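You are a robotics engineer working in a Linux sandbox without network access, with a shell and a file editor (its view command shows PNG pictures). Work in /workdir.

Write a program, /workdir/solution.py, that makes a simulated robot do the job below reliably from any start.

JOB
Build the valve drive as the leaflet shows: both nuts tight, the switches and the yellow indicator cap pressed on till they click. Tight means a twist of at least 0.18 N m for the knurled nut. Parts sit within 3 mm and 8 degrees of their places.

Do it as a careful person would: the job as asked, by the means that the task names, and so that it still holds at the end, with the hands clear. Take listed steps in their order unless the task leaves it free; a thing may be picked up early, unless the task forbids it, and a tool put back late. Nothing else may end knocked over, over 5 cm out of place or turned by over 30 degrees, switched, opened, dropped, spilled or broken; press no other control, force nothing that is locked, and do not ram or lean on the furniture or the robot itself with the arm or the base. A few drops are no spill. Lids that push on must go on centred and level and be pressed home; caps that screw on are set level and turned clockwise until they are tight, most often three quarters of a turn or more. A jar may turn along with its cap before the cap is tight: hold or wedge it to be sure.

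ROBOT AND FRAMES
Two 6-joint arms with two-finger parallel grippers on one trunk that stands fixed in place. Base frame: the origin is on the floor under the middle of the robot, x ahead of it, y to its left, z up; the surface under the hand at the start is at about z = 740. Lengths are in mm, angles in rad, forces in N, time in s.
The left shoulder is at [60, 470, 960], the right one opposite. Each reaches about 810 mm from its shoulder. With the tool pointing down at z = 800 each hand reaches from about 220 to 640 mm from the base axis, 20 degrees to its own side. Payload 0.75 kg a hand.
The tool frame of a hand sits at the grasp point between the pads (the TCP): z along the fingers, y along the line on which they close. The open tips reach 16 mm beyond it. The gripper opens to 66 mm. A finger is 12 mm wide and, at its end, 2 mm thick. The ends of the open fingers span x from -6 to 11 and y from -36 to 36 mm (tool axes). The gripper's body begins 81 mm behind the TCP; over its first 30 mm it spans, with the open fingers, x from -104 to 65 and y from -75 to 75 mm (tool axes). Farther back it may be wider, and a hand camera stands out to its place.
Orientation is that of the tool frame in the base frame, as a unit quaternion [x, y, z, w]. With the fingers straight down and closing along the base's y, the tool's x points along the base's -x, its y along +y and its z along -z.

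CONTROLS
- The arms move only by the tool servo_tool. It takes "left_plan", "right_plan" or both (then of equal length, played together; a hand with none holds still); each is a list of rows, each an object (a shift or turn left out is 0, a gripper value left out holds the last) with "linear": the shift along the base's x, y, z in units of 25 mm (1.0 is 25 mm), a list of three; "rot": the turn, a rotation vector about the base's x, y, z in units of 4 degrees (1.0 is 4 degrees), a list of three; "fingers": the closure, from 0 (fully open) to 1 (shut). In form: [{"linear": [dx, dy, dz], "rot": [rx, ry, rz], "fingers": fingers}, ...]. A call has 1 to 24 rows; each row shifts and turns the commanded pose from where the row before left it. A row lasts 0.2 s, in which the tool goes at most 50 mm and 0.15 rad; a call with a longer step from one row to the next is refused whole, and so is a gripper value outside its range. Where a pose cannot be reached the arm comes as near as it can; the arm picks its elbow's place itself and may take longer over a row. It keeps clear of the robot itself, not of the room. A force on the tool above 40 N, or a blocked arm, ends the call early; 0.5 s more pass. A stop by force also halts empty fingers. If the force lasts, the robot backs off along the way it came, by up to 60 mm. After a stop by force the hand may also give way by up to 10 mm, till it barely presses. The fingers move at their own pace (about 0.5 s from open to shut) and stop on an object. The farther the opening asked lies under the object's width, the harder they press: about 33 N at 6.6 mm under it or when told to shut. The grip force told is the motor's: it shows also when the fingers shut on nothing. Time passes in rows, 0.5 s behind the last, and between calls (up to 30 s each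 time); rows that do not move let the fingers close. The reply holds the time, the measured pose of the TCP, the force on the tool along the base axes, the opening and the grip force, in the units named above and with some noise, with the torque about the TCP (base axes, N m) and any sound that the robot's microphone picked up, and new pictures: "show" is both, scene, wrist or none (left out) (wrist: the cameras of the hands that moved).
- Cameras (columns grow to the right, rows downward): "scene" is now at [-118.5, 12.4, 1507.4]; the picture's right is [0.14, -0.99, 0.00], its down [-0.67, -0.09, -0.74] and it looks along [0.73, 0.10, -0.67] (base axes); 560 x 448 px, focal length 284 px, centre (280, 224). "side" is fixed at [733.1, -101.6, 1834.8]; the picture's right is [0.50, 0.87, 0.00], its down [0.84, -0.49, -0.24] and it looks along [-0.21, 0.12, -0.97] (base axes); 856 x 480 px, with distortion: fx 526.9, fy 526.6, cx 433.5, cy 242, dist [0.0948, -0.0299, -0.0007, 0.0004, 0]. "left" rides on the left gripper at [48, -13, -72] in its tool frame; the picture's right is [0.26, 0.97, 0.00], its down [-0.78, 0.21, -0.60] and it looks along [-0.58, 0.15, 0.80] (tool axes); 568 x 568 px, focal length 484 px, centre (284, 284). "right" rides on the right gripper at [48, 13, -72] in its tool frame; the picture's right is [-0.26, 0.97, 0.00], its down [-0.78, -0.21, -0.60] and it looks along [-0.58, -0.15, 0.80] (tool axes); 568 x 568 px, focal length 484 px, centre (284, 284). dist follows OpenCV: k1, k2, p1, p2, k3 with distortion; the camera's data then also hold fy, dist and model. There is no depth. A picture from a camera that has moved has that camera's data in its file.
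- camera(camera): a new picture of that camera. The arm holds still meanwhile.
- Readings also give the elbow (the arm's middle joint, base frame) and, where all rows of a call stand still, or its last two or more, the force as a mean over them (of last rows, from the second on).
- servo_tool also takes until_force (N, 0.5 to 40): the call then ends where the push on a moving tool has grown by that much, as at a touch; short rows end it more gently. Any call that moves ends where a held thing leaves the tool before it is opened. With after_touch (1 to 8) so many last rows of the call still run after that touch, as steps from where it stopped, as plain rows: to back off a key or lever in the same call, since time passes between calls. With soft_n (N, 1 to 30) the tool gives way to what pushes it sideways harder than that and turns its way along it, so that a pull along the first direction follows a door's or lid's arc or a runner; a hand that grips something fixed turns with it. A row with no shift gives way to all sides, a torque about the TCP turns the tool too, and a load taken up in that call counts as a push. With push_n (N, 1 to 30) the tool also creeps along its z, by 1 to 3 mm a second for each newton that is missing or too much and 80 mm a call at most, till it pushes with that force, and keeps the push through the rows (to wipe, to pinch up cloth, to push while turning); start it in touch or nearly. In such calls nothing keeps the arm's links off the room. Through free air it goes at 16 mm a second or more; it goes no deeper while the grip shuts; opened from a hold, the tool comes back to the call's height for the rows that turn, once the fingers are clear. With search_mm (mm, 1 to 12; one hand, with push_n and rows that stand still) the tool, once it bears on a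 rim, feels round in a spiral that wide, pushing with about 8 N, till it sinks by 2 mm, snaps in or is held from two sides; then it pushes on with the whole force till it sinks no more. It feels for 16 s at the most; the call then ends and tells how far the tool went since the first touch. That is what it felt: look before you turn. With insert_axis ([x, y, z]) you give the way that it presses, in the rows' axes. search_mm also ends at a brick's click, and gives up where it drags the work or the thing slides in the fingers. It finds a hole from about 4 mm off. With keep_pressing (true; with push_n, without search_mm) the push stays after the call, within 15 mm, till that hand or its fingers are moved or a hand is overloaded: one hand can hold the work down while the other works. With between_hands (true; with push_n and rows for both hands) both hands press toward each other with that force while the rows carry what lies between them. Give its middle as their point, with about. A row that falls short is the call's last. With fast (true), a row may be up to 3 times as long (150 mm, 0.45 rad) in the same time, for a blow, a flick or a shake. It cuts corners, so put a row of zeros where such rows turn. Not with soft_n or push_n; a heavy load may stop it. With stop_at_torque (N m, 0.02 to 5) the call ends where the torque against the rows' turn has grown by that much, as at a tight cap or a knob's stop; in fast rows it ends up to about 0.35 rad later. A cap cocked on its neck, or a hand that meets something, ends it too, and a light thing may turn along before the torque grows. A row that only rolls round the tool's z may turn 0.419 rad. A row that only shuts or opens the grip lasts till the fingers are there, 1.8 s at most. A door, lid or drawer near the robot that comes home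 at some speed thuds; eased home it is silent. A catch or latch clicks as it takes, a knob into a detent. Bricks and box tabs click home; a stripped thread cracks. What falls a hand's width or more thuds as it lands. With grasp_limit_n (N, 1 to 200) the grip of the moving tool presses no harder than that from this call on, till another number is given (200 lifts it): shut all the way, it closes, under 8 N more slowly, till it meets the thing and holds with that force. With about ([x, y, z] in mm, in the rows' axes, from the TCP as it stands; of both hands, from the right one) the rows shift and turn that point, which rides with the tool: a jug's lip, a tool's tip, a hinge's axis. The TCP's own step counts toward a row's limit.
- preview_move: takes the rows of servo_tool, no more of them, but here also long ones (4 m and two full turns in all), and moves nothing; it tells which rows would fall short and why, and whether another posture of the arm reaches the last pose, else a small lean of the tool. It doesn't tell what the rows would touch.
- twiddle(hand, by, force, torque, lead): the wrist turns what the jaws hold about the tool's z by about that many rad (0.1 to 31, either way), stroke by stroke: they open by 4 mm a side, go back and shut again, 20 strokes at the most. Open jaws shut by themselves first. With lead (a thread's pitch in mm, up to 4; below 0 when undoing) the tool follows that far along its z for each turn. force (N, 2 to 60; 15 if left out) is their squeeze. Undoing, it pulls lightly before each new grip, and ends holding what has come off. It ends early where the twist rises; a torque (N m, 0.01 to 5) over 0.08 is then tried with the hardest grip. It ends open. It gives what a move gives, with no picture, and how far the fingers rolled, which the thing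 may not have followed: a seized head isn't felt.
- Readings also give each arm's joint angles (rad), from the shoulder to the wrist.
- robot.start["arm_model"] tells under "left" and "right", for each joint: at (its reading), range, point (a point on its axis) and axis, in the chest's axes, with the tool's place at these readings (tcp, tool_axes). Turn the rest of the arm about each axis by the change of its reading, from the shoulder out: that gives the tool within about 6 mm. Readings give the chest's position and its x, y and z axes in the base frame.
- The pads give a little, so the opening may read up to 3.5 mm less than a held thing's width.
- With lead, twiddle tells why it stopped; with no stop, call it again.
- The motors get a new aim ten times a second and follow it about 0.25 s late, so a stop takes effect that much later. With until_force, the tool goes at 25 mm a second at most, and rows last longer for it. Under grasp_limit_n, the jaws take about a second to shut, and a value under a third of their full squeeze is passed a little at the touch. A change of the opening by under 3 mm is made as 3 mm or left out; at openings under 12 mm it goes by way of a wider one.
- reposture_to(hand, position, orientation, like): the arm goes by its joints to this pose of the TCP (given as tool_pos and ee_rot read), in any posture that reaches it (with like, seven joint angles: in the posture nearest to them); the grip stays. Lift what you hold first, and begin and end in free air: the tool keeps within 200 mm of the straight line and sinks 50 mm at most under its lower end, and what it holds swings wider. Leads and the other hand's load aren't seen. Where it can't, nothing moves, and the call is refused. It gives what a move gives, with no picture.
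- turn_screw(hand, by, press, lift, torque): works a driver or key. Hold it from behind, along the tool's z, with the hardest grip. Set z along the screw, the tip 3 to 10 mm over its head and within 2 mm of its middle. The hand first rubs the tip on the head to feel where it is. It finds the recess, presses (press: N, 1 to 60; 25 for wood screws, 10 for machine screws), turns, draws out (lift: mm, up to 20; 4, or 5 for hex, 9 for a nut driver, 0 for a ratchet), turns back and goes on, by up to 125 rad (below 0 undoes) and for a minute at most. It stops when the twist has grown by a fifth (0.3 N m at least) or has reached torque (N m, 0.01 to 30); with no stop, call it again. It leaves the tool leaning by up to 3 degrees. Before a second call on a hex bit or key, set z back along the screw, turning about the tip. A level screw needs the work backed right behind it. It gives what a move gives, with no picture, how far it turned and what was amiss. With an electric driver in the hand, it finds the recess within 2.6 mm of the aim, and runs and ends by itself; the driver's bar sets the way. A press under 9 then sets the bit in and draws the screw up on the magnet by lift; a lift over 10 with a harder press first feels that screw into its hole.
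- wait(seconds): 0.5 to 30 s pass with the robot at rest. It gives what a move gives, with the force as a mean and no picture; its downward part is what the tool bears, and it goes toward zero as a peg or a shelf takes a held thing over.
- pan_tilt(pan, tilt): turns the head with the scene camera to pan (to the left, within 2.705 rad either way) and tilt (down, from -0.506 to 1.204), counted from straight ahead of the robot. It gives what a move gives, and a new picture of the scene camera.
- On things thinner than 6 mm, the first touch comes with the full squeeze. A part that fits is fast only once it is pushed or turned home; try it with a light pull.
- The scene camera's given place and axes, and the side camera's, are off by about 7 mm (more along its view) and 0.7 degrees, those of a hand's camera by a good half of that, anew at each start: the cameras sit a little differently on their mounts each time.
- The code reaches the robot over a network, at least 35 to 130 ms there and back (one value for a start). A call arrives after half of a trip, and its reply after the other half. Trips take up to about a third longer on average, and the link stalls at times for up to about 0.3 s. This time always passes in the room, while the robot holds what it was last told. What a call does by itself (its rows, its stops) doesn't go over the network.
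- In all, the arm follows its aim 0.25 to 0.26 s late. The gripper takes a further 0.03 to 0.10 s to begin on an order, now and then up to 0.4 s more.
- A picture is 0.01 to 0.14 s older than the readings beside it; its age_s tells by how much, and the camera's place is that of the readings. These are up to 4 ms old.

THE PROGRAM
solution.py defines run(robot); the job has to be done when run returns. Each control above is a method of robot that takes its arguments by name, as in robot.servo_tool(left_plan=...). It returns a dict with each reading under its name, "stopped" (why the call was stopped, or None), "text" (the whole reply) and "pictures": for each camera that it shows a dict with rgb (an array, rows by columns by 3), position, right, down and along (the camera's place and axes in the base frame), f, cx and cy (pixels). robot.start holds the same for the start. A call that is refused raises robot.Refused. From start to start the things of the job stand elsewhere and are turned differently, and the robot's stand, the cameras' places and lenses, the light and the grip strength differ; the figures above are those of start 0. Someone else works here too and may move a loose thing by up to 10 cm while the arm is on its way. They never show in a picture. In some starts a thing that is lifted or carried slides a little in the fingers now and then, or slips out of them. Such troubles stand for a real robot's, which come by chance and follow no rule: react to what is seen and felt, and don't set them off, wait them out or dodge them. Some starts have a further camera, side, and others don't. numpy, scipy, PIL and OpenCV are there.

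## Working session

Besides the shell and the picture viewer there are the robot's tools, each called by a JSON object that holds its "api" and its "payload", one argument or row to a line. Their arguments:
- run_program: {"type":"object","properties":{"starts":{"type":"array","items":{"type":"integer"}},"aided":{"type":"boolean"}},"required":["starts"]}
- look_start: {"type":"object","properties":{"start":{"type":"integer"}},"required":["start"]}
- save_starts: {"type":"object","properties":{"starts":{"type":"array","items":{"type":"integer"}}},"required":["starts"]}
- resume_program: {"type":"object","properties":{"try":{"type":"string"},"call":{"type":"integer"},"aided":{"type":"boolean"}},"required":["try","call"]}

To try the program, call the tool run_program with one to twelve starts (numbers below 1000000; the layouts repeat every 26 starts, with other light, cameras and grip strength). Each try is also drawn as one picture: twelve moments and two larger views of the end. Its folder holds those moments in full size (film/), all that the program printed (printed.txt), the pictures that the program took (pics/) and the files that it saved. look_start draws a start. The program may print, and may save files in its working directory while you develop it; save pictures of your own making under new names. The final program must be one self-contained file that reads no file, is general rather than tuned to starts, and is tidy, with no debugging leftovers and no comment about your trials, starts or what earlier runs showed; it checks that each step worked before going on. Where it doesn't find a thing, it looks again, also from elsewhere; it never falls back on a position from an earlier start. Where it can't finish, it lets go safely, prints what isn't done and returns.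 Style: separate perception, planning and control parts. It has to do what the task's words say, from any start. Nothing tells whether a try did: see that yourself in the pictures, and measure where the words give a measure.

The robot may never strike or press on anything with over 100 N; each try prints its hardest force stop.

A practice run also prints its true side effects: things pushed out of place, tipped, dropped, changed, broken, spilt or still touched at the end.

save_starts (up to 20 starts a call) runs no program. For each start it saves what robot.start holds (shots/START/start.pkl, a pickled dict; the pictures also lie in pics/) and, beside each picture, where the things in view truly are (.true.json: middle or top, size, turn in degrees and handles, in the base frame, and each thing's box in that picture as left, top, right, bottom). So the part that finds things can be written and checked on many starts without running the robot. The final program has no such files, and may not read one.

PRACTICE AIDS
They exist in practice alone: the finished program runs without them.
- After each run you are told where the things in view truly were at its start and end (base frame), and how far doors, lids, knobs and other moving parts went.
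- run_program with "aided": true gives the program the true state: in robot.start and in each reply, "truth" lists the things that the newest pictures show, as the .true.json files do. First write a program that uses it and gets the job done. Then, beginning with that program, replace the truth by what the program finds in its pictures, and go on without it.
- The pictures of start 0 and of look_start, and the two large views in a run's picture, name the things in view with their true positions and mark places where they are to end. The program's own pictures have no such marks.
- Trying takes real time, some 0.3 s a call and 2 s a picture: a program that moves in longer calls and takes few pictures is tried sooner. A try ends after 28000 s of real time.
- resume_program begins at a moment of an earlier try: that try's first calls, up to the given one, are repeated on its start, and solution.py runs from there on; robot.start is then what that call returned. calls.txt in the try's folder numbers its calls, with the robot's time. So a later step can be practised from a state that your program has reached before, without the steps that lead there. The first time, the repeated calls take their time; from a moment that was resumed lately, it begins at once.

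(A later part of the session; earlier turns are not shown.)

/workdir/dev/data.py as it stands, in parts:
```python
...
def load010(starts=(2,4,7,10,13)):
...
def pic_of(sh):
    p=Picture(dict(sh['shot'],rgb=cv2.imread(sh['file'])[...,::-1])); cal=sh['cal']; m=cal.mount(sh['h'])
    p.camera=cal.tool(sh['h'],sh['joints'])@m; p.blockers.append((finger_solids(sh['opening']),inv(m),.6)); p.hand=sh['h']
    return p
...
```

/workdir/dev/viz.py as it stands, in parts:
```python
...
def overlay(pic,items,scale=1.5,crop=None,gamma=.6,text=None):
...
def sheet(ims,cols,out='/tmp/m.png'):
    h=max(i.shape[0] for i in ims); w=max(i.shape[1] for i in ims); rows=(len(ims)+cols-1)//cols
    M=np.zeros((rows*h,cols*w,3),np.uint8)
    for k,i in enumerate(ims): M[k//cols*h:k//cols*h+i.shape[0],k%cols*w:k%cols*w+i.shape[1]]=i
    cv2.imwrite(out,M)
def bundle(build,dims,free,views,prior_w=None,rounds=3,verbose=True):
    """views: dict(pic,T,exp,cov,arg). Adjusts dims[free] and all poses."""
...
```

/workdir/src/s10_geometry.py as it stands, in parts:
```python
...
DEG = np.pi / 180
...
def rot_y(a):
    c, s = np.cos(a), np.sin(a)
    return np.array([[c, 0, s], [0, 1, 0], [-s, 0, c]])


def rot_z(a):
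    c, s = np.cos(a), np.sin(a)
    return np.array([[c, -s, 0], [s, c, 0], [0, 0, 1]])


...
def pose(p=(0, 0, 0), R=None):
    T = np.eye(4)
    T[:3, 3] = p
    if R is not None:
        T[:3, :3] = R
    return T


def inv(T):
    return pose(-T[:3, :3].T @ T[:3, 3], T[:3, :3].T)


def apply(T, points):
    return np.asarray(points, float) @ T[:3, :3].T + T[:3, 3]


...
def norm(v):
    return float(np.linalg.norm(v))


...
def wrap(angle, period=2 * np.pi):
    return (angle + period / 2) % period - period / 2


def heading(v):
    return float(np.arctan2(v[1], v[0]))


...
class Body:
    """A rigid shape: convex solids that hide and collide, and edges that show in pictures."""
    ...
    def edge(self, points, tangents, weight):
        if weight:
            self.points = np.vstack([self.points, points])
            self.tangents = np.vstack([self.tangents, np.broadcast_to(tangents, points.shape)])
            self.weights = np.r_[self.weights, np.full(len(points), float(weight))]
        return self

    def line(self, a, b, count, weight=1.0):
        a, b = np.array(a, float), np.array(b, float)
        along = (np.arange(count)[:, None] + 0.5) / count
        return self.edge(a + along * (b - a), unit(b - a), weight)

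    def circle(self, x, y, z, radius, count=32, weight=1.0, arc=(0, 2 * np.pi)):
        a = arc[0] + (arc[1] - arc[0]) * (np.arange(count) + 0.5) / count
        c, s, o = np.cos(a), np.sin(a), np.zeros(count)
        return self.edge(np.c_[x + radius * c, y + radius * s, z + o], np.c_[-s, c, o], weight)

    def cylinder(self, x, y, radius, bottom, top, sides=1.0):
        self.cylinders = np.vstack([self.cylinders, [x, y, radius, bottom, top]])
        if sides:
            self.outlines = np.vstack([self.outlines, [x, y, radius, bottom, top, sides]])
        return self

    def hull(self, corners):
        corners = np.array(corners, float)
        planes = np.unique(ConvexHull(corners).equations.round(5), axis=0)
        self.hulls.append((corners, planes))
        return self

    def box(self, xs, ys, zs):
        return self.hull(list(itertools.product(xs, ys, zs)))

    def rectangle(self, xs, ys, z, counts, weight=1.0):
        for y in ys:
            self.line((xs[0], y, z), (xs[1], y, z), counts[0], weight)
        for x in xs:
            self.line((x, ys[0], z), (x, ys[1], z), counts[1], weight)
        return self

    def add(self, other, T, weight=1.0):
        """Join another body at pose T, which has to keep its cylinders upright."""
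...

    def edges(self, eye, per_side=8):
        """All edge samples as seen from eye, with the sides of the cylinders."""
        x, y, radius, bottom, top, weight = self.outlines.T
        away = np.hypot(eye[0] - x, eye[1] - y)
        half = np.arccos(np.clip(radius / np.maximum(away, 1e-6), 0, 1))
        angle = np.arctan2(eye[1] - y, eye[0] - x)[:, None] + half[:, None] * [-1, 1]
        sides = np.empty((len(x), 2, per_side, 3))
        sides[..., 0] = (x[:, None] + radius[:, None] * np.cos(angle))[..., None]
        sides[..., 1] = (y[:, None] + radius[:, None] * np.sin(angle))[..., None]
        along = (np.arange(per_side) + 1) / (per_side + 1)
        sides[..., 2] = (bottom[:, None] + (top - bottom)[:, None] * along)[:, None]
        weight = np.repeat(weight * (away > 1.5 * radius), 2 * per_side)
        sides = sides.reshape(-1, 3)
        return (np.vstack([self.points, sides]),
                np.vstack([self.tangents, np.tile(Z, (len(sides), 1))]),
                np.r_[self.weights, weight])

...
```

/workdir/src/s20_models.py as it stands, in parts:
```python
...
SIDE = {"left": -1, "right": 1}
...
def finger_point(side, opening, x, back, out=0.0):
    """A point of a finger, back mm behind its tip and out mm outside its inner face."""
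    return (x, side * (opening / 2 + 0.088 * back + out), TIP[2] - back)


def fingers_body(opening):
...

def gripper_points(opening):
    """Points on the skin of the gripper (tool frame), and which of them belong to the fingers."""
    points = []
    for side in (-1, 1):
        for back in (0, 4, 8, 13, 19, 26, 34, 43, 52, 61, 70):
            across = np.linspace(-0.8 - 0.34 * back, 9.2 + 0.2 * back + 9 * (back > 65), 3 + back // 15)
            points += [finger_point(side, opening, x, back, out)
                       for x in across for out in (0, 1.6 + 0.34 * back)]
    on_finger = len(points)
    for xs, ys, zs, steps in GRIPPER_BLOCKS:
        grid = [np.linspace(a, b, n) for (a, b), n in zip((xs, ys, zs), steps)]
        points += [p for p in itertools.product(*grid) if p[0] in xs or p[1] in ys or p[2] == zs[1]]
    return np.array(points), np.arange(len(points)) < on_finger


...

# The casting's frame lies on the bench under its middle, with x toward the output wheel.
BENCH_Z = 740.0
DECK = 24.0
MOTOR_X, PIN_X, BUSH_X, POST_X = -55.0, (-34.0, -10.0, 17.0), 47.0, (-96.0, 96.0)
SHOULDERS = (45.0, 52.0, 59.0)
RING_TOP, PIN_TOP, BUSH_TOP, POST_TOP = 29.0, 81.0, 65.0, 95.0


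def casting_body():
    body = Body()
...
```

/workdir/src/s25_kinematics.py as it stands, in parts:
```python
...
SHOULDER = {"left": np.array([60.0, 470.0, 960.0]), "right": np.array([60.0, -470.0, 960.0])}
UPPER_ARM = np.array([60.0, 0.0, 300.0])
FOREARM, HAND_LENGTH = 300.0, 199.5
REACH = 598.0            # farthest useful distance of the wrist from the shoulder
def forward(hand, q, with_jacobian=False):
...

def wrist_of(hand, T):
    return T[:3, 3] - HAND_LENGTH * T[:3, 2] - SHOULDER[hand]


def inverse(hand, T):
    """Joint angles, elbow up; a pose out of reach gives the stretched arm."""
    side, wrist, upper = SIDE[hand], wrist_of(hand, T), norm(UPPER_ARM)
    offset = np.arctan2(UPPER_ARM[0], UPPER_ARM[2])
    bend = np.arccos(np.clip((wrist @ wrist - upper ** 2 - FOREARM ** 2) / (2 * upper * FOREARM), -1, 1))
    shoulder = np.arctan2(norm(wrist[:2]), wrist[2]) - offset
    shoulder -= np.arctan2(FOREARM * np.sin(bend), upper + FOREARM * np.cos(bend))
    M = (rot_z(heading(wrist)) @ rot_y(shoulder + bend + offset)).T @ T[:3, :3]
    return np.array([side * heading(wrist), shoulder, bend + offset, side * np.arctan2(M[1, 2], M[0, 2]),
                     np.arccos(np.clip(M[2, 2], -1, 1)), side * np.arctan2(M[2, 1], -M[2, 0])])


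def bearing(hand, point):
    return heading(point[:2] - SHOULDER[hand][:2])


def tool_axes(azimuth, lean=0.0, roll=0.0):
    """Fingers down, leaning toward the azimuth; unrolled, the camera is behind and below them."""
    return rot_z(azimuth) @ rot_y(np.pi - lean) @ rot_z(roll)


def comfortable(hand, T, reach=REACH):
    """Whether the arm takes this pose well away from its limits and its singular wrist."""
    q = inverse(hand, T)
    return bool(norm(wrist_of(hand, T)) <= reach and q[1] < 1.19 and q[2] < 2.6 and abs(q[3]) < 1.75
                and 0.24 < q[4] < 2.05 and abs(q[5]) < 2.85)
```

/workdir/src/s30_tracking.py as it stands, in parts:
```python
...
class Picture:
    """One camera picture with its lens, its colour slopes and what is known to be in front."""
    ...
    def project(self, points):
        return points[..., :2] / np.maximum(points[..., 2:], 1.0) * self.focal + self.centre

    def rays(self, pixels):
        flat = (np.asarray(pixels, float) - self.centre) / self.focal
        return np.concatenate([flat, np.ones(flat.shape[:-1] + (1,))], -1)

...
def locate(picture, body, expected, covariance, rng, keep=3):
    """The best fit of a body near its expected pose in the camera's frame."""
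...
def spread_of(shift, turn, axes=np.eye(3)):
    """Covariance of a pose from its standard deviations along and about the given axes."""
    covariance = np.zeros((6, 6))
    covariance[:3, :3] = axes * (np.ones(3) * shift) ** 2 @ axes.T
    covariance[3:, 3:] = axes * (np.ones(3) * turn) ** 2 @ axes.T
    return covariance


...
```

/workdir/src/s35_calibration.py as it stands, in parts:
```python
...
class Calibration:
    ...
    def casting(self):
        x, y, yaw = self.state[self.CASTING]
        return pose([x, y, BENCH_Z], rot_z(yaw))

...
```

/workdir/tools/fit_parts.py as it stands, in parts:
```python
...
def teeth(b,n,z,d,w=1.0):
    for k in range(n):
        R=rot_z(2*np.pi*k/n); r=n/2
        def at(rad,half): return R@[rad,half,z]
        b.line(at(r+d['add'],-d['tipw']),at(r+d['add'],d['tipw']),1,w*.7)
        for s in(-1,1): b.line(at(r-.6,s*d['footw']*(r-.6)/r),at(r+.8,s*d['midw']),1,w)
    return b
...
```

View /tmp/m.png

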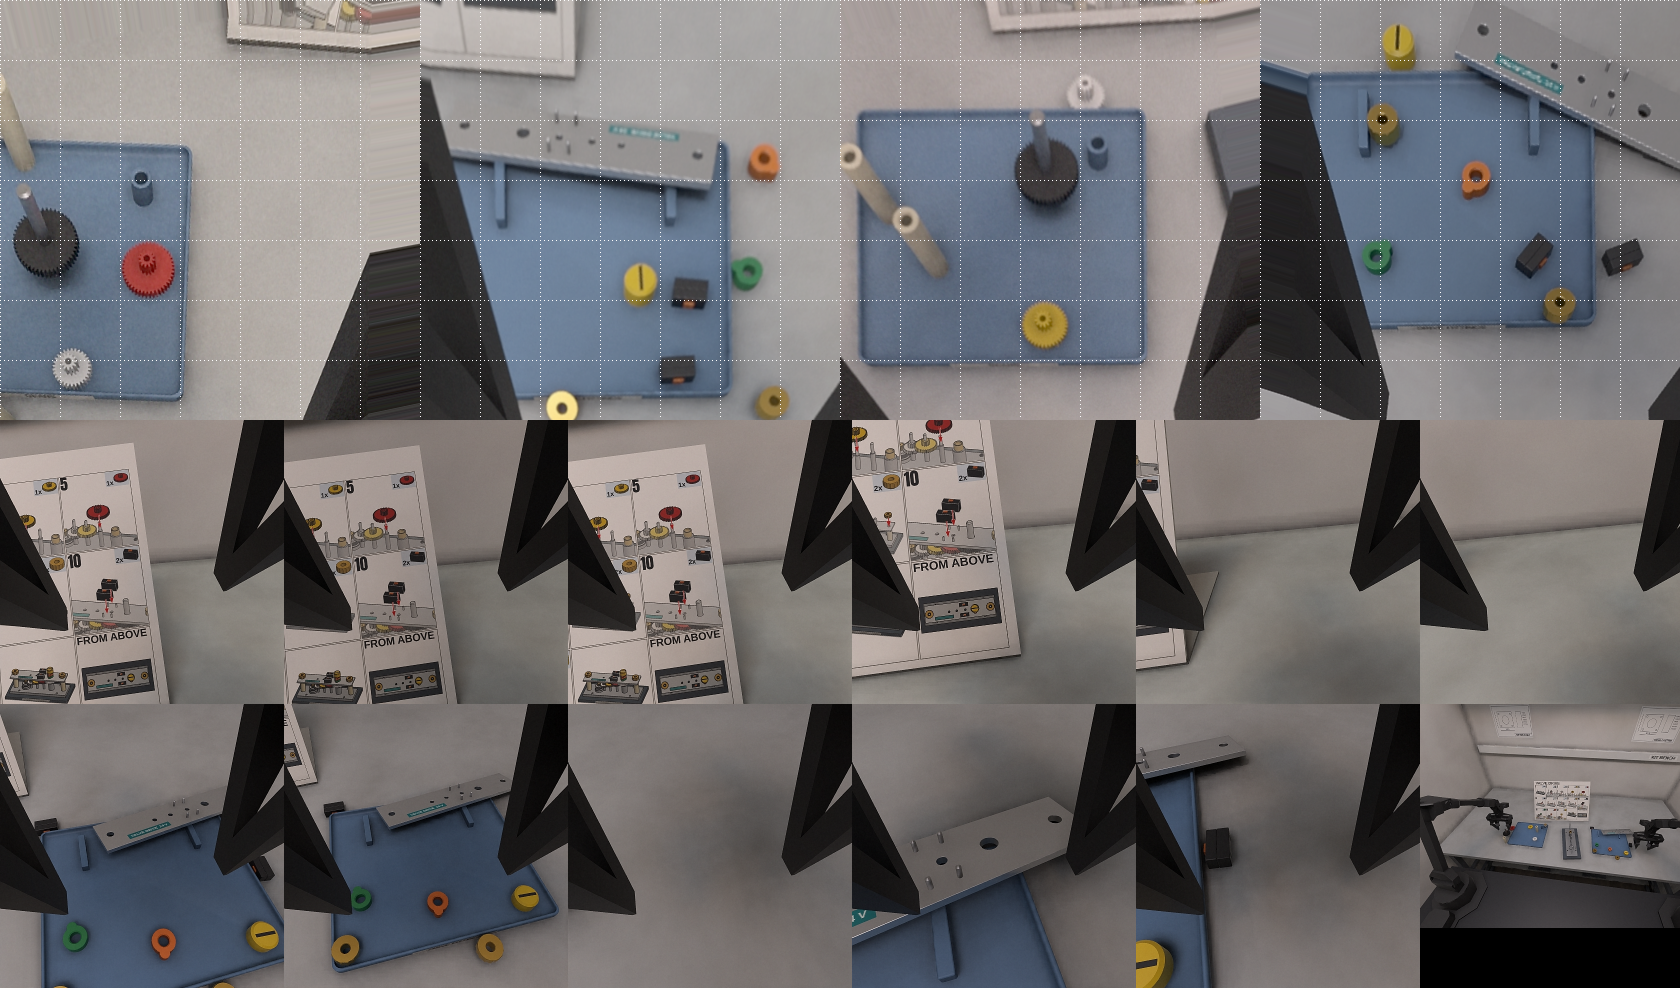

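```bash
cd /workdir; cat > /tmp/a.py <<'E'
import sys,json; sys.path.insert(0,'dev')
from data import *
def lp(f):
    d=json.load(open(f+'.json')); d['rgb']=cv2.imread(f+'.png')[...,::-1]; return Picture(d)
s=lp('runs/003_start0/pics/032_scene'); r=lp('runs/003_start0/pics/003_right'); b=lp('runs/003_start0/pics/010_right')
def ray(p,u): return p.camera[:3,3],p.camera[:3,:3]@p.rays(u)
def onz(p,u,z=740): o,d=ray(p,u); return o+d*(z-o[2])/d[2]
im=cv2.resize(s.rgb[140:250,215:355,::-1],None,fx=6,fy=6,interpolation=cv2.INTER_CUBIC); cv2.imwrite('/tmp/m.png',im)
print(onz(b,(567-(1020-852)*2,567-(655-420)*2)),s.camera[:3,3])
E
python3 /tmp/a.py
```

```text
[ 707.5 -111.9  740. ] [-118.5   12.5 1507.4]
```

View /tmp/m.png

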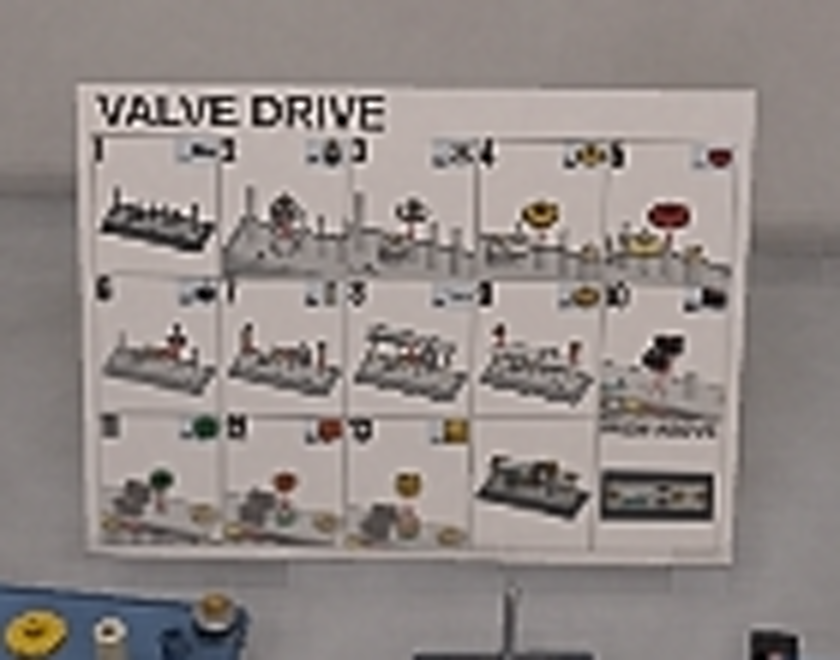

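```bash
cd /workdir; cat >> /tmp/a.py <<'E'
C=np.array([(88,553),(730,563),(757,90),(77,85)])/6+[215,140]-.5
def res(v):
    x,y,yaw,W,H,l=v; T=pose([x,y,740],rot_z(yaw)@rot_y(l)); P=apply(T,[(0,W/2,0),(0,-W/2,0),(0,-W/2,H),(0,W/2,H)])
    o=(s.project(apply(inv(s.camera),P))-C).ravel()
    return np.r_[o,.3*(r.project(apply(inv(r.camera),P[2]))-[567-133*2,567-23*2])*.2]
o=least_squares(res,[720,90,0,420,297,.3]); print(o.x.round(3).tolist(),o.x[5]/DEG,o.fun)
S=load010(); rng=np.random.default_rng(0)
def tray(d,side):
    X_,Y_=(-d['x'],d['x']),(-d['y'],d['y']); b=Body().box(X_,Y_,(0,5)).rectangle(X_,Y_,d['h'],(40,44))
    b.rectangle((-d['x']+d['w'],d['x']-d['w']),(-d['y']+d['w'],d['y']-d['w']),d['h'],(40,44),.5)
    if side=='left':
        b.cylinder(d['tx'],d['ty'],d['tr'],5,d['th']).circle(d['tx'],d['ty'],d['th'],d['tr'],16).circle(d['tx'],d['ty'],d['th'],5.5,16).circle(d['tx'],d['ty'],5,d['tr'],16)
    else:
        for s_ in(-1,1):
            xs,ys=(d['r0'],d['r1']),(s_*d['ry']-d['rw'],s_*d['ry']+d['rw']); b.box(xs,ys,(5,d['rh'])).rectangle(xs,ys,d['rh'],(14,3)).rectangle(xs,ys,5,(14,3))
    return b
dims=dict(x=105,y=119,h=9,w=4,tx=68,ty=-78,tr=8.5,th=20,r0=35,r1=87,ry=71,rw=4,rh=15)
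init={(4,'left'):(549,247,0),(4,'right'):(566,-293,0),(7,'left'):(568,285,-3),(7,'right'):(572,-294,-2)}
views=[]
for sh in S:
    if (sh['start'],sh['h']) in init and sh['tag']!='cast':
        x,y,a=init[sh['start'],sh['h']]; p=pic_of(sh); exp=inv(p.camera)@pose([x,y,740],rot_z(a*DEG)); cov=spread_of([8,8,1.5],[.5*DEG,.5*DEG,2*DEG],p.camera[:3,:3].T)
        f=locate(p,tray(dims,sh['h']),exp,cov,rng)
        if f.agreement>.5 and f.support>60: views.append(dict(pic=p,T=f.pose,exp=exp,cov=cov,arg=sh['h']))
print(len(views),[v['arg'][0] for v in views]); bundle(tray,dims,list(dims),views,rounds=6,verbose=False)
sheet([overlay(v['pic'],[(tray(dims,v['arg']),v['T'])],.75) for v in views[1::len(views)//8][:8]],4)
E
python3 /tmp/a.py
```

```text
[ 707.5 -111.9  740. ] [-118.5   12.5 1507.4]
[665.963, 110.18, 0.117, 416.476, 295.755, 0.526] 30.1571519928741 [ 0.1 -0.1  0.5  0.   0.4  0.2 -0.1 -0.3  2.  -0.8]
41 ['r', 'l', 'l', 'l', 'l', 'l', 'l', 'l', 'l', 'l', 'l', 'r', 'r', 'r', 'r', 'r', 'r', 'r', 'r', 'r', 'r', 'l', 'l', 'l', 'l', 'l', 'l', 'l', 'l', 'l', 'l', 'l', 'l', 'r', 'r', 'r', 'r', 'r', 'r', 'r', 'r']
x=104.89(0.16) y=118.94(0.16) h=8.99(0.15) w=3.99(0.03) tx=67.07(0.18) ty=-78.89(0.15) tr=8.34(0.04) th=20.35(0.15) r0=36.37(0.20) r1=88.09(0.28) ry=70.77(0.11) rw=3.95(0.03) rh=13.75(0.15)
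```

View /tmp/m.png

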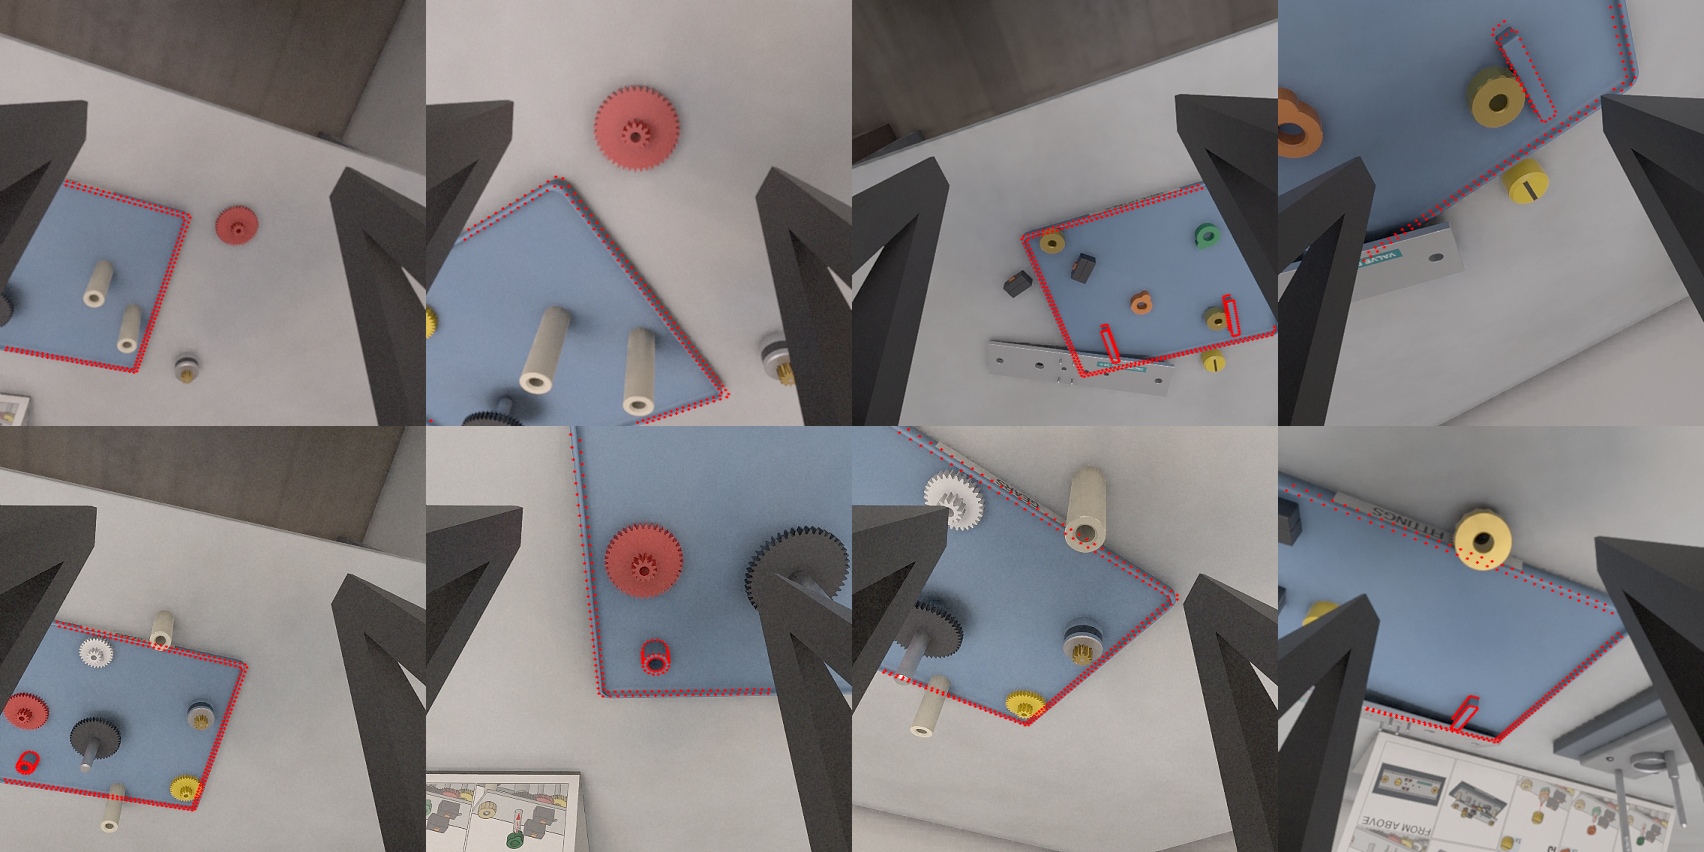

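```bash
cd /workdir
grep -n "other" -B3 -A6 runs/007_start0/solution.py | head -40; python3 - <<'E'
import pickle,glob
for f in glob.glob('runs/007_start0/*.pkl'):
    D=pickle.load(open(f,'rb')); print(f,type(D),len(D))
    L=D if isinstance(D,list) else D.get('shots')
    print([(i,e['h'],e['tag']) for i,e in enumerate(L) if 'other' in str(e['tag'])], L[0].keys())
E
```

```text
27-    a.go('right',[330,-40,950],tool(d(50),0))
28-    for roll in (0,45,90,135,-45,-90):
29-        a.go('right',[330,-40,950],tool(d(50),0,d(roll)))
30:        R=tool(d(-65),d(53)); a.go('left',np.array([330,-40,1010])-R@[-.58,.15,.8]*330-R@[48,-13,-72],R); snap(a,'left','other')
31-    pickle.dump(a.shots,open('shots.pkl','wb'))
runs/007_start0/shots.pkl <class 'list'> 54
[(48, 'left', 'other'), (49, 'left', 'other'), (50, 'left', 'other'), (51, 'left', 'other'), (52, 'left', 'other'), (53, 'left', 'other')] dict_keys(['h', 'tag', 'pic', 'cmd', 'truth', 'r'])
```

```bash
cd /workdir; cat > /tmp/a.py <<'E'
import sys,json; sys.path.insert(0,'dev')
from data import *
L=pickle.load(open('runs/007_start0/shots.pkl','rb'))[48:]
BL=[((-24,34),(-72,72),(-104,-79)),((38,60),(2,24),(-92,-66)),((-30,30),(-40,40),(-135,-104)),((-104,-58),(-22,22),(-125,-90))]
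ims=[]; rng=np.random.default_rng(0); off=np.zeros(6)
for e in L:
    p=Picture(e['pic']); r=e['r']; T=inv(p.camera)@pose(r['right_tool_pos'],Rotation.from_quat(r['right_ee_rot']).as_matrix())
    f=locate(p,fingers_body(66),T,spread_of(14,2.5*DEG),rng); T=f.pose
    im=overlay(p,[(fingers_body(66),T,(0,255,0))],1,gamma=.45)
    for b,col in zip(BL,[(0,0,255),(255,0,255),(255,255,0),(0,255,255)]):
        C=np.array(list(itertools.product(*b))); px=p.project(apply(T,C))
        for i in range(8):
            for j in range(i):
                if bin(i^j).count('1')==1: cv2.line(im,tuple(px[i].astype(int)),tuple(px[j].astype(int)),col,1)
    ims.append(im[::-1,::-1].copy())
sheet(ims,3)
E
python3 /tmp/a.py
```

```text
(no output)
```

View /tmp/m.png

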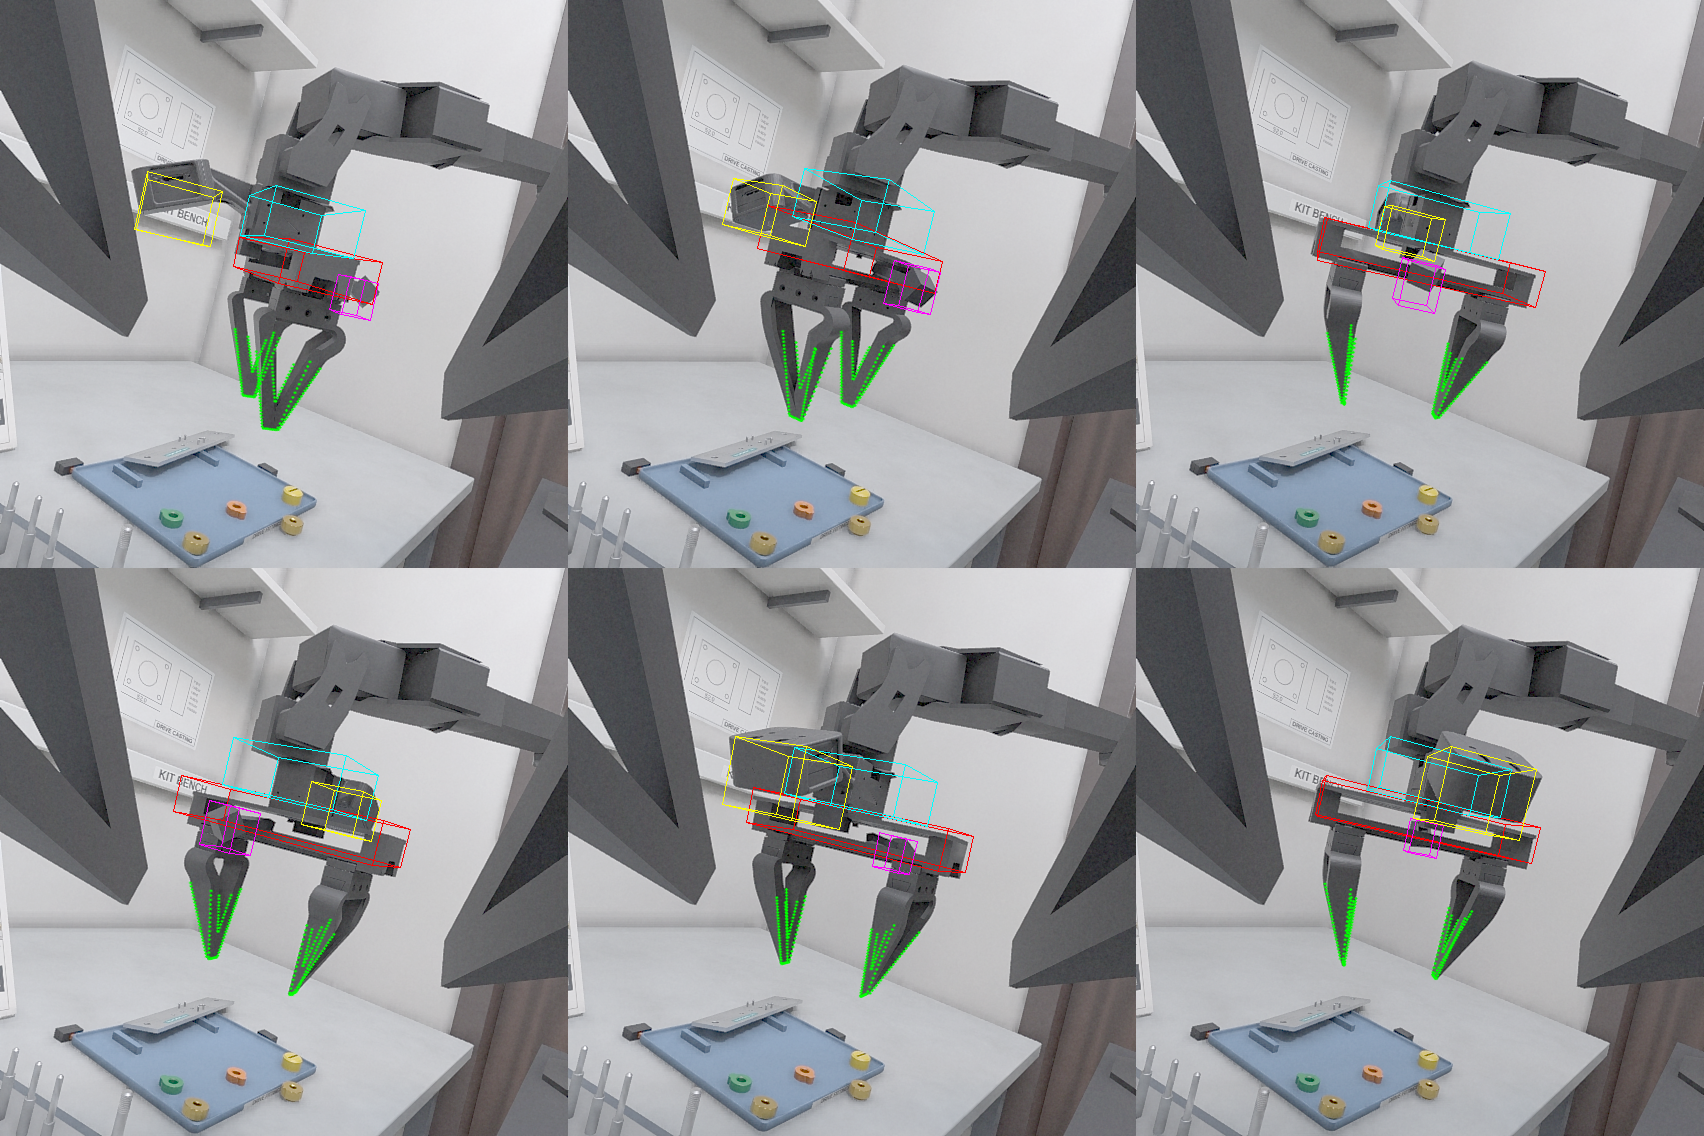

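```bash
cd /workdir; python3 - <<'E'
s=open('src/s20_models.py').read()
a=s.index('def gripper_points'); b=s.index("# The casting's frame")
s=s[:a]+'''def gripper_points(hand, opening):
    """Points on the skin of the fingers and of the gripper's body (tool frame)."""
    fingers, body = [], []
    for side in (-1, 1):
        for back in (0, 3, 7, 12, 18, 25, 33, 42, 52, 62, 72):
            across = np.linspace(-0.8 - 0.34 * back, 9.2 + 0.2 * back + 9 * (back > 65), 3 + back // 20)
            fingers += [finger_point(side, opening, x, back, out)
                        for x in across for out in (0, 1.6 + 0.34 * back)]
    rail = (-24, 34), (-75, 75), (-104, -80)
    camera = (38, 64), (13 * SIDE[hand] - 13, 13 * SIDE[hand] + 13), (-97, -71)
    bracket = (-108, -58), (-26, 26), (-140, -99)
    for xs, ys, zs in (rail, camera, bracket):
        grid = [np.linspace(a, b, int((b - a) / 13) + 1) for a, b in (xs, ys)]
        body += [(x, y, z) for x in grid[0] for y in grid[1] for z in zs if z == zs[1] or x in xs or y in ys]
    return np.array(fingers), np.array(body)


'''+s[b:]
s+='''

def tray_body(side):
    body = Body().box((-105, 105), (-119, 119), (0, TRAY_FLOOR))
    for s in (-1, 1):
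        body.box((s * 101, s * 105), (-119, 119), (0, 9)).box((-105, 105), (s * 115, s * 119), (0, 9))
        if side == "right":
            xs, ys = (37, 89), (s * 67, s * 75)
            body.box(xs, ys, (0, 14.5)).rectangle(xs, ys, 14.5, (12, 2))
    if side == "left":
        body.cylinder(67, -79, 8.4, 0, 20.4).circle(67, -79, 20.4, 8.4, 16).circle(67, -79, 20.4, 5.5, 16)
    body.rectangle((-105, 105), (-119, 119), 9, (36, 40))
    return body.rectangle((-101, 101), (-115, 115), 9, (24, 26), 0.4)


def leaflet_body():
    """The sheet on its stand: x points away from the reader, the origin is under its lower edge."""
    def at(y, up):
        return up * np.sin(30 * DEG), y, up * np.cos(30 * DEG)
    body = Body().hull([at(y, up) for y in (-210, 210) for up in (0, 297)] + [(160, -210, 0), (160, 210, 0)])
    for y in (-210, 210):
        body.line(at(y, 0), at(y, 297), 30)
    return body.line(at(-210, 0), at(210, 0), 40).line(at(-210, 297), at(210, 297), 40)


def toothed(body, count, z):
    """Add the upper edges of a ring of module 1 teeth."""
    radius = count / 2
    for k in range(count):
        def at(out, aside):
            return rot_z(2 * np.pi * k / count) @ [radius + out, aside, z]
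        body.line(at(1.05, -0.35), at(1.05, 0.35), 1, 0.7)
        for s in (-1, 1):
            body.line(at(-0.6, s * (radius - 0.6) / radius), at(0.8, s * 0.5), 1)
    return body


def motor_body():
    body = Body().cylinder(0, 0, 14, 0, 19, 0.5).cylinder(0, 0, 6, 19, 29, 0).circle(0, 0, 29.2, 1.4, 10)
    for z in (9, 15.5, 19):
        body.circle(0, 0, z, 14.1, 40)
    return toothed(body, 12, 29)


def gear_body(teeth):
    body = Body().cylinder(0, 0, teeth / 2 - 0.5, 0, 5.8, 0).cylinder(0, 0, 6, 5.8, 15, 0)
    return toothed(body.circle(0, 0, 15, 2.55, 20, 2), teeth, 5.8)


def wheel_body():
    body = Body().cylinder(0, 0, 4.5, 0, 24, 0.5).cylinder(0, 0, 23.5, 24, 29.8, 0)
    body.cylinder(0, 0, 5.05, 29.8, 67.8, 2).circle(0, 0, 69, 3.85, 20).circle(0, 0, 29.8, 5.05, 20)
    return toothed(body, 48, 29.8)


def sleeve_body():
    body = Body().cylinder(0, 0, 9.1, 0, 52, 2).circle(0, 0, 0, 9.1).circle(0, 0, 52, 9.1)
    return body.circle(0, 0, 52, 5.5, 20, 0.5).circle(0, 0, 51.9, 4.1, 20, 0.7)


def plate_body():
    xs, ys = (-110, 110), (-26.05, 26.05)
    body = Body().box(xs, ys, (0, PLATE)).rectangle(xs, ys, PLATE, (60, 16)).rectangle(xs, ys, 0, (60, 16), 0.5)
    for x, radius in zip(POST_X + PIN_X + (BUSH_X,), (4.3, 4.3, 2.95, 2.95, 2.95, 5.5)):
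        body.circle(x, 0, PLATE, radius, 20, 1.5)
    for x, y in itertools.product((SWITCH_X - 9, SWITCH_X + 9), (-SWITCH_Y, SWITCH_Y)):
        body.cylinder(x, y, 1.4, PLATE, 12, 0.7).circle(x, y, PLATE, 1.4, 8, 0.5)
    return body.rectangle(LABEL_X, LABEL_Y, PLATE + 0.1, (24, 5))


def nut_body():
    body = Body().cylinder(0, 0, 12.6, 0, 14, 0.5).circle(0, 0, 14, 12.35, 48)
    return body.circle(0, 0, 14, 4.3, 24).circle(0, 0, 0.2, 12.7, 48, 0.4)


def switch_body():
    xs, ys, button = (-13.75, 13.75), (-5.7, 5.7), ((-3.9, 3.9), (-2.45, 2.45))
    body = Body().box(xs, ys, (0, 16.7)).box(*button, (16.7, 18.8))
    for z, weight in ((0, 1), (9, 0.5), (16.7, 1)):
        body.rectangle(xs, ys, z, (14, 6), weight)
    for x, y in itertools.product(xs, ys):
        body.line((x, y, 0), (x, y, 16.7), 9)
    return body.rectangle(*button, 16.7, (6, 4)).rectangle(*button, 18.8, (6, 4))


def cam_body():
    """The nose points along -y."""
    body = Body().cylinder(0, 0, 11.5, 0, 9).cylinder(0, -10.7, 5, 0, 9)
    for z, weight in ((9, 1), (0, 0.7)):
        body.circle(0, 0, z, 11.5, 40, weight, (-65 * DEG, 245 * DEG))
        body.circle(0, -10.7, z, 5, 14, weight, (175 * DEG, 365 * DEG))
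    return body.circle(0, 0, 9, 6.3, 20, 0.4).circle(0, 0, 8.9, 5.15, 24)


def cap_body():
    body = Body().cylinder(0, 0, 13, 0, 12.5).cylinder(0, 0, 11, 12.5, 15, 0).circle(0, 0, 0, 13, 40)
    body.circle(0, 0, 12.5, 13, 40, 0.7).circle(0, 0, 15, 11, 40, 0.5)
    return body.rectangle((-10, 10), (-1.35, 1.35), 15.1, (14, 3))
'''
s=s.replace("RING_TOP, PIN_TOP, BUSH_TOP, POST_TOP = 29.0, 81.0, 65.0, 95.0","""RING_TOP, PIN_TOP, BUSH_TOP, POST_TOP = 29.0, 81.0, 65.0, 95.0
TRAY_FLOOR, PLATE = 5.0, 4.8
SWITCH_X, SWITCH_Y = 13.0, 16.3
LABEL_X, LABEL_Y = (-85.0, -25.3), (-20.3, -13.9)""")
open('src/s20_models.py','w').write(s)
E
python3 - <<'E'
import pickle
d=pickle.load(open('/workdir/shots/3/start.pkl','rb')); print([k for k in d]); print({k:v for k,v in d['pictures']['scene'].items() if k!='rgb'}); print(d['pictures']['left'].keys(), d['pictures']['left']['right'])
for s in range(26):
    d=pickle.load(open(f'/workdir/shots/{s}/start.pkl','rb')); print(d['head pan, tilt'],d['left_tool_pos'],d['right_tool_pos'],end=' | ') if s<9 else None
E
```

```text
['stopped', 'text', 'time_s', 'left_tool_pos', 'left_ee_rot', 'left_force', 'left_wrist_torque', 'left_gripper_width', 'left_gripper_force', 'left_joint angles', 'left_elbow', 'right_tool_pos', 'right_ee_rot', 'right_force', 'right_wrist_torque', 'right_gripper_width', 'right_gripper_force', 'right_joint angles', 'right_elbow', 'chest position', 'chest axes', 'head pan, tilt', 'pictures', 'arm_model']
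{'position': array([-131.6,    6.9, 1487.8]), 'right': array([ 0.0909, -0.9959,  0.    ]), 'down': array([-0.8246, -0.0753, -0.5607]), 'along': array([ 0.5584,  0.051 , -0.828 ]), 'f': 246.9, 'cx': 280.0, 'cy': 224.0, 'age_s': 0.016}
dict_keys(['position', 'right', 'down', 'along', 'f', 'cx', 'cy', 'age_s', 'rgb']) [-0.2539  0.9672  0.0142]
[0.14, 0.738] [322.3, 144.5, 1029.7] [367.2, -198.0, 1035.8] | [0.068, 0.831] [315.0, 160.3, 1031.9] [326.0, -133.8, 1011.5] | [0.271, 0.784] [356.6, 218.0, 1039.6] [275.7, -84.7, 1061.8] | [0.091, 0.976] [305.5, 178.8, 1069.3] [276.6, -82.5, 1067.4] | [-0.024, 0.737] [348.0, 54.1, 1019.1] [396.3, -264.2, 980.0] | [0.014, 0.937] [311.3, 167.6, 1058.1] [278.6, -73.7, 1046.1] | [0.049, 0.846] [347.3, 58.0, 1031.0] [349.6, -227.8, 1063.8] | [-0.18, 0.82] [342.3, 84.8, 1034.8] [316.8, -156.2, 1042.7] | [0.147, 0.826] [385.1, 257.3, 1025.4] [339.6, -92.8, 995.9] | 
```

```bash
cd /workdir; python3 - <<'E'
s=open('src/s25_kinematics.py').read()
a=s.index('def wrist_of')
s=s[:a]+'''def wrist_of(hand, T):
    return T[..., :3, 3] - HAND_LENGTH * T[..., :3, 2] - SHOULDER[hand]


def inverse(hand, T):
    """Joint angles, elbow up, of one pose or a stack of them; out of reach the arm is stretched."""
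    side, upper, offset = SIDE[hand], norm(UPPER_ARM), np.arctan2(UPPER_ARM[0], UPPER_ARM[2])
    x, y, z = np.moveaxis(wrist_of(hand, T), -1, 0)
    bend = np.arccos(np.clip((x * x + y * y + z * z - upper ** 2 - FOREARM ** 2) / (2 * upper * FOREARM), -1, 1))
    shoulder = np.arctan2(np.hypot(x, y), z) - offset
    shoulder = shoulder - np.arctan2(FOREARM * np.sin(bend), upper + FOREARM * np.cos(bend))
    base, pitch = np.arctan2(y, x)[..., None], (shoulder + bend + offset)[..., None]
    radial = np.cos(base) * T[..., 0, :3] + np.sin(base) * T[..., 1, :3]
    across = np.cos(base) * T[..., 1, :3] - np.sin(base) * T[..., 0, :3]
    below = np.cos(pitch) * radial - np.sin(pitch) * T[..., 2, :3]
    along = np.sin(pitch) * radial + np.cos(pitch) * T[..., 2, :3]
    return np.stack([side * base[..., 0], shoulder, bend + offset, side * np.arctan2(across[..., 2], below[..., 2]),
                     np.arccos(np.clip(along[..., 2], -1, 1)), side * np.arctan2(along[..., 1], -along[..., 0])], -1)


def bearing(hand, point):
    return heading(point[:2] - SHOULDER[hand][:2])


def tool_axes(azimuth, lean=0.0):
    """Fingers down and leaning toward the azimuth, with the camera behind and below them."""
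    return rot_z(azimuth) @ rot_y(np.pi - lean)


def strain(hand, T, offsets=0.0):
    """0 for an easy posture, more near the arm's limits or its singular wrist, infinite beyond."""
    q = inverse(hand, T) - offsets
    reach = np.linalg.norm(wrist_of(hand, T), axis=-1)
    shares = np.stack([(reach - 575) / (REACH - 575), (q[..., 1] - 1.1) / 0.09, (q[..., 2] - 2.35) / 0.3,
                       (np.abs(q[..., 3]) - 0.8) / 1.0, (0.55 - q[..., 4]) / 0.3, (q[..., 4] - 1.85) / 0.25,
                       (np.abs(q[..., 5]) - 2.0) / 0.88])
    return np.where(shares.max(0) <= 1, (np.maximum(shares, 0) ** 2).sum(0), np.inf)
'''
open('src/s25_kinematics.py','w').write(s)

s=open('src/s20_models.py').read()
s=s.replace("    body = Body().box((-105, 105), (-119, 119), (0, TRAY_FLOOR))\n","    \"\"\"The rim and the rests of a tray; its floor is left out.\"\"\"\n    body = Body()\n")
open('src/s20_models.py','w').write(s)

s=open('src/s10_geometry.py').read()
s=s.replace('''    def edges(self, eye''','''    def corners(self):
        """Points whose convex hull holds all solids."""
        a = np.arange(8) * np.pi / 4
        rings = [np.c_[x + 1.08 * radius * np.cos(a), y + 1.08 * radius * np.sin(a), np.full(8, z)]
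                 for x, y, radius, bottom, top in self.cylinders for z in (bottom, top)]
        return np.vstack(rings + [corners for corners, _ in self.hulls])

    def edges(self, eye''')
open('src/s10_geometry.py','w').write(s)
E
cat > src/s22_job.py <<'E'
from s20_models import *  # LINK

# =====================================================================================
# The job: the kinds of part, how each can be held, and the leaflet's steps
# =====================================================================================


class Kind:
    """A kind of part. Its frame is under its middle, with z up as it is fitted."""

    def __init__(self, name, body, side, copies, holds, face, colour, yaw_period=0.0):
        self.name, self.body = name, body
        self.side = side                 # the tray that it lies on or near
        self.copies = copies             # turns about z that leave it the same; 0 for a round part
        self.holds = holds               # (azimuths, width, places for the fingertips from best to worst)
        self.face = face                 # (height, radius, bore) of its most telling round face
        self.colour = colour
        self.yaw_period = yaw_period     # of the teeth, or of the whole outline
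        corners = body.corners()
        self.height = float(corners[:, 2].max())
        self.radius = float(np.linalg.norm(corners[:, :2], axis=1).max())


def all_round(width, *heights):
    return [([0], width, [(0, 0, z) for z in heights])]


def gear_kind(name, teeth, colour):
    return Kind(name, gear_body(teeth), "left", 0, all_round(11, 7.5), (5.8, teeth / 2 - 1, 0), colour,
                2 * np.pi / teeth)


def cam_kind(colour):
    azimuths = [a + turn for a in (-8, 0, 8, 57, 65, 75, 90, 105, 115, 123) for turn in (0, 180)]
    holds = [([a], 27.2 if abs(wrap(a, 180)) < 30 else 23, [(0, -2.1 * (abs(wrap(a, 180)) < 30), z) for z in (2.2, 4.8)])
             for a in azimuths]
    return Kind(colour + " cam", cam_body(), "right", 1, holds, (9, 11.5, 6.3), colour, 2 * np.pi)


MOTOR = Kind("motor", motor_body(), "left", 0, all_round(28, 8.5, 12), (29, 6, 1.5), "brass", np.pi / 6)
GEARS = gear_kind("white gear", 30, "white"), gear_kind("yellow gear", 36, "yellow"), gear_kind("red gear", 42, "red")
WHEEL = Kind("output wheel", wheel_body(), "left", 0, all_round(10, 35, 46, 58), (29.8, 23, 6), "black", np.pi / 24)
SLEEVE = Kind("sleeve", sleeve_body(), "left", 0, all_round(18, 30, 42), (52, 9, 5), "beige")
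TOP_PLATE = Kind("top plate", plate_body(), "right", 1,
                 [([0, 180], 52, [(x, 0, z) for z in (-2.5, 1.2) for x in (0, -12, 12, -26, 26)])], None, "teal")
NUT = Kind("nut", nut_body(), "right", 0, all_round(26, 3.5, 7), (14, 12.3, 4.6), "brass")
SWITCH = Kind("switch", switch_body(), "right", 2, [([0], 12, [(0, 0, 8)]), ([90], 28, [(0, 0, 8)])], None, "black")
CAMS = cam_kind("green"), cam_kind("orange")
CAP = Kind("indicator cap", cap_body(), "right", 2, [(range(0, 180, 15), 26, [(0, 0, 3.5), (0, 0, 6.5)])],
           (15, 11.5, 0), "yellow", np.pi)


class Step:
    """One part of the leaflet: its seat on the casting, and the height at which it first meets its guide."""

    def __init__(self, kind, x, y, z, entry):
        self.kind, self.seat, self.entry = kind, pose([x, y, z]), entry


PLATE_Z = DECK + 52
PLATE_TOP = PLATE_Z + PLATE
SHAFT_TOP = 110.5
STEPS = ([Step(MOTOR, MOTOR_X, 0, DECK, RING_TOP)]
         + [Step(gear, x, 0, z, PIN_TOP + 1) for gear, x, z in zip(GEARS, PIN_X, SHOULDERS)]
         + [Step(WHEEL, BUSH_X, 0, SHAFT_TOP - 69, BUSH_TOP)]
         + [Step(SLEEVE, x, 0, DECK, POST_TOP) for x in POST_X]
         + [Step(TOP_PLATE, 0, 0, PLATE_Z, SHAFT_TOP)]
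         + [Step(NUT, x, 0, PLATE_TOP, POST_TOP) for x in POST_X]
         + [Step(SWITCH, SWITCH_X, y, PLATE_TOP, PLATE_Z + 13) for y in (-SWITCH_Y, SWITCH_Y)]
         + [Step(cam, BUSH_X, 0, PLATE_TOP + 9 * i, SHAFT_TOP) for i, cam in enumerate(CAMS)]
         + [Step(CAP, BUSH_X, 0, PLATE_TOP + 19, SHAFT_TOP)])
KINDS = list(dict.fromkeys(step.kind for step in STEPS))
E
cat > src/s38_room.py <<'E'
from s22_job import *  # LINK
from s35_calibration import *  # LINK

# =====================================================================================
# Perception: what is believed to stand on the bench
# =====================================================================================

FAR = 30.0               # clearances beyond this do not matter


class Thing:
    def __init__(self, body, T, kind=None, quality=0.0):
        self.body, self.pose, self.kind, self.quality = body, T, kind, quality
        self.corners = body.corners()

    @property
    def middle(self):
        return apply(self.pose, [0, 0, self.kind.height / 2])


class Room:
    """The casting with what is fitted to it, the trays, the leaflet and the loose parts."""

    def __init__(self, calibration):
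        self.calibration = calibration
        self.assembly = casting_body()
        self.casting_found = False
        self.fitted = []
        self.trays = {}
        self.leaflet = None
        self.parts = []

    def things(self):
        casting = Thing(self.assembly, self.calibration.casting()) if self.casting_found else None
        return [thing for thing in (casting, self.leaflet, *self.trays.values(), *self.parts) if thing]

    def of_kind(self, kind):
        return [part for part in self.parts if part.kind is kind]

    def missing(self, kind):
        wanted = sum(step.kind is kind and step not in self.fitted for step in STEPS)
        return wanted - len(self.of_kind(kind))

    def fit(self, step, part):
        """The part has become one with the casting. Teeth and cams may turn, so their edges are not used."""
        self.parts.remove(part)
        self.fitted.append(step)
        self.assembly.add(part.body, step.seat, 0.0 if part.kind.yaw_period else 0.8)

    def floor(self, point):
        """Height of the bench or tray under a point."""
        for tray in self.trays.values():
            if (np.abs(apply(inv(tray.pose), [*point[:2], 0])[:2]) < [103, 117]).all():
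                return BENCH_Z + TRAY_FLOOR
        return BENCH_Z

    def clearance(self, points, without=None):
        """Distance of points from everything that stands up from the bench and the trays' floors."""
        flat = points.reshape(-1, 3)
        nearest = np.full(len(flat), FAR)
        x, y, z = np.ascontiguousarray(flat.T)
        for thing in self.things():
            if thing is without:
                continue
            corners = apply(thing.pose, thing.corners)
            low, high = corners.min(0) - FAR, corners.max(0) + FAR
            near = np.flatnonzero((z < high[2]) & (x > low[0]) & (x < high[0]) & (y > low[1]) & (y < high[1]))
            if len(near):
                distance = thing.body.distance(apply(inv(thing.pose), flat[near]))
                nearest[near] = np.minimum(nearest[near], distance - 6 * (thing is self.leaflet))
        return nearest.reshape(points.shape[:-1])
E
python3 -c "
import sys; sys.path.insert(0,'src')
from s38_room import *
q=np.array([.3,.4,1.3,.5,1.1,-2.]);print(inverse('left',forward('left',q)),inverse('right',np.array([forward('right',q)]*2)),strain('left',forward('left',q)))
print([(k.name,k.height,round(k.radius,1)) for k in KINDS])"
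```

```text
[ 0.3  0.4  1.3  0.5  1.1 -2. ] [[ 0.3  0.4  1.3  0.5  1.1 -2. ]
 [ 0.3  0.4  1.3  0.5  1.1 -2. ]] 0.0
[('motor', 29.0, 15.1), ('white gear', 15.0, 15.7), ('yellow gear', 15.0, 18.9), ('red gear', 15.0, 22.1), ('output wheel', 67.8, 25.4), ('sleeve', 52.0, 9.8), ('top plate', 12.0, 113.0), ('nut', 14.0, 13.6), ('switch', 18.8, 14.9), ('green cam', 9.0, 16.1), ('orange cam', 9.0, 16.1), ('indicator cap', 15.0, 14.0)]
```

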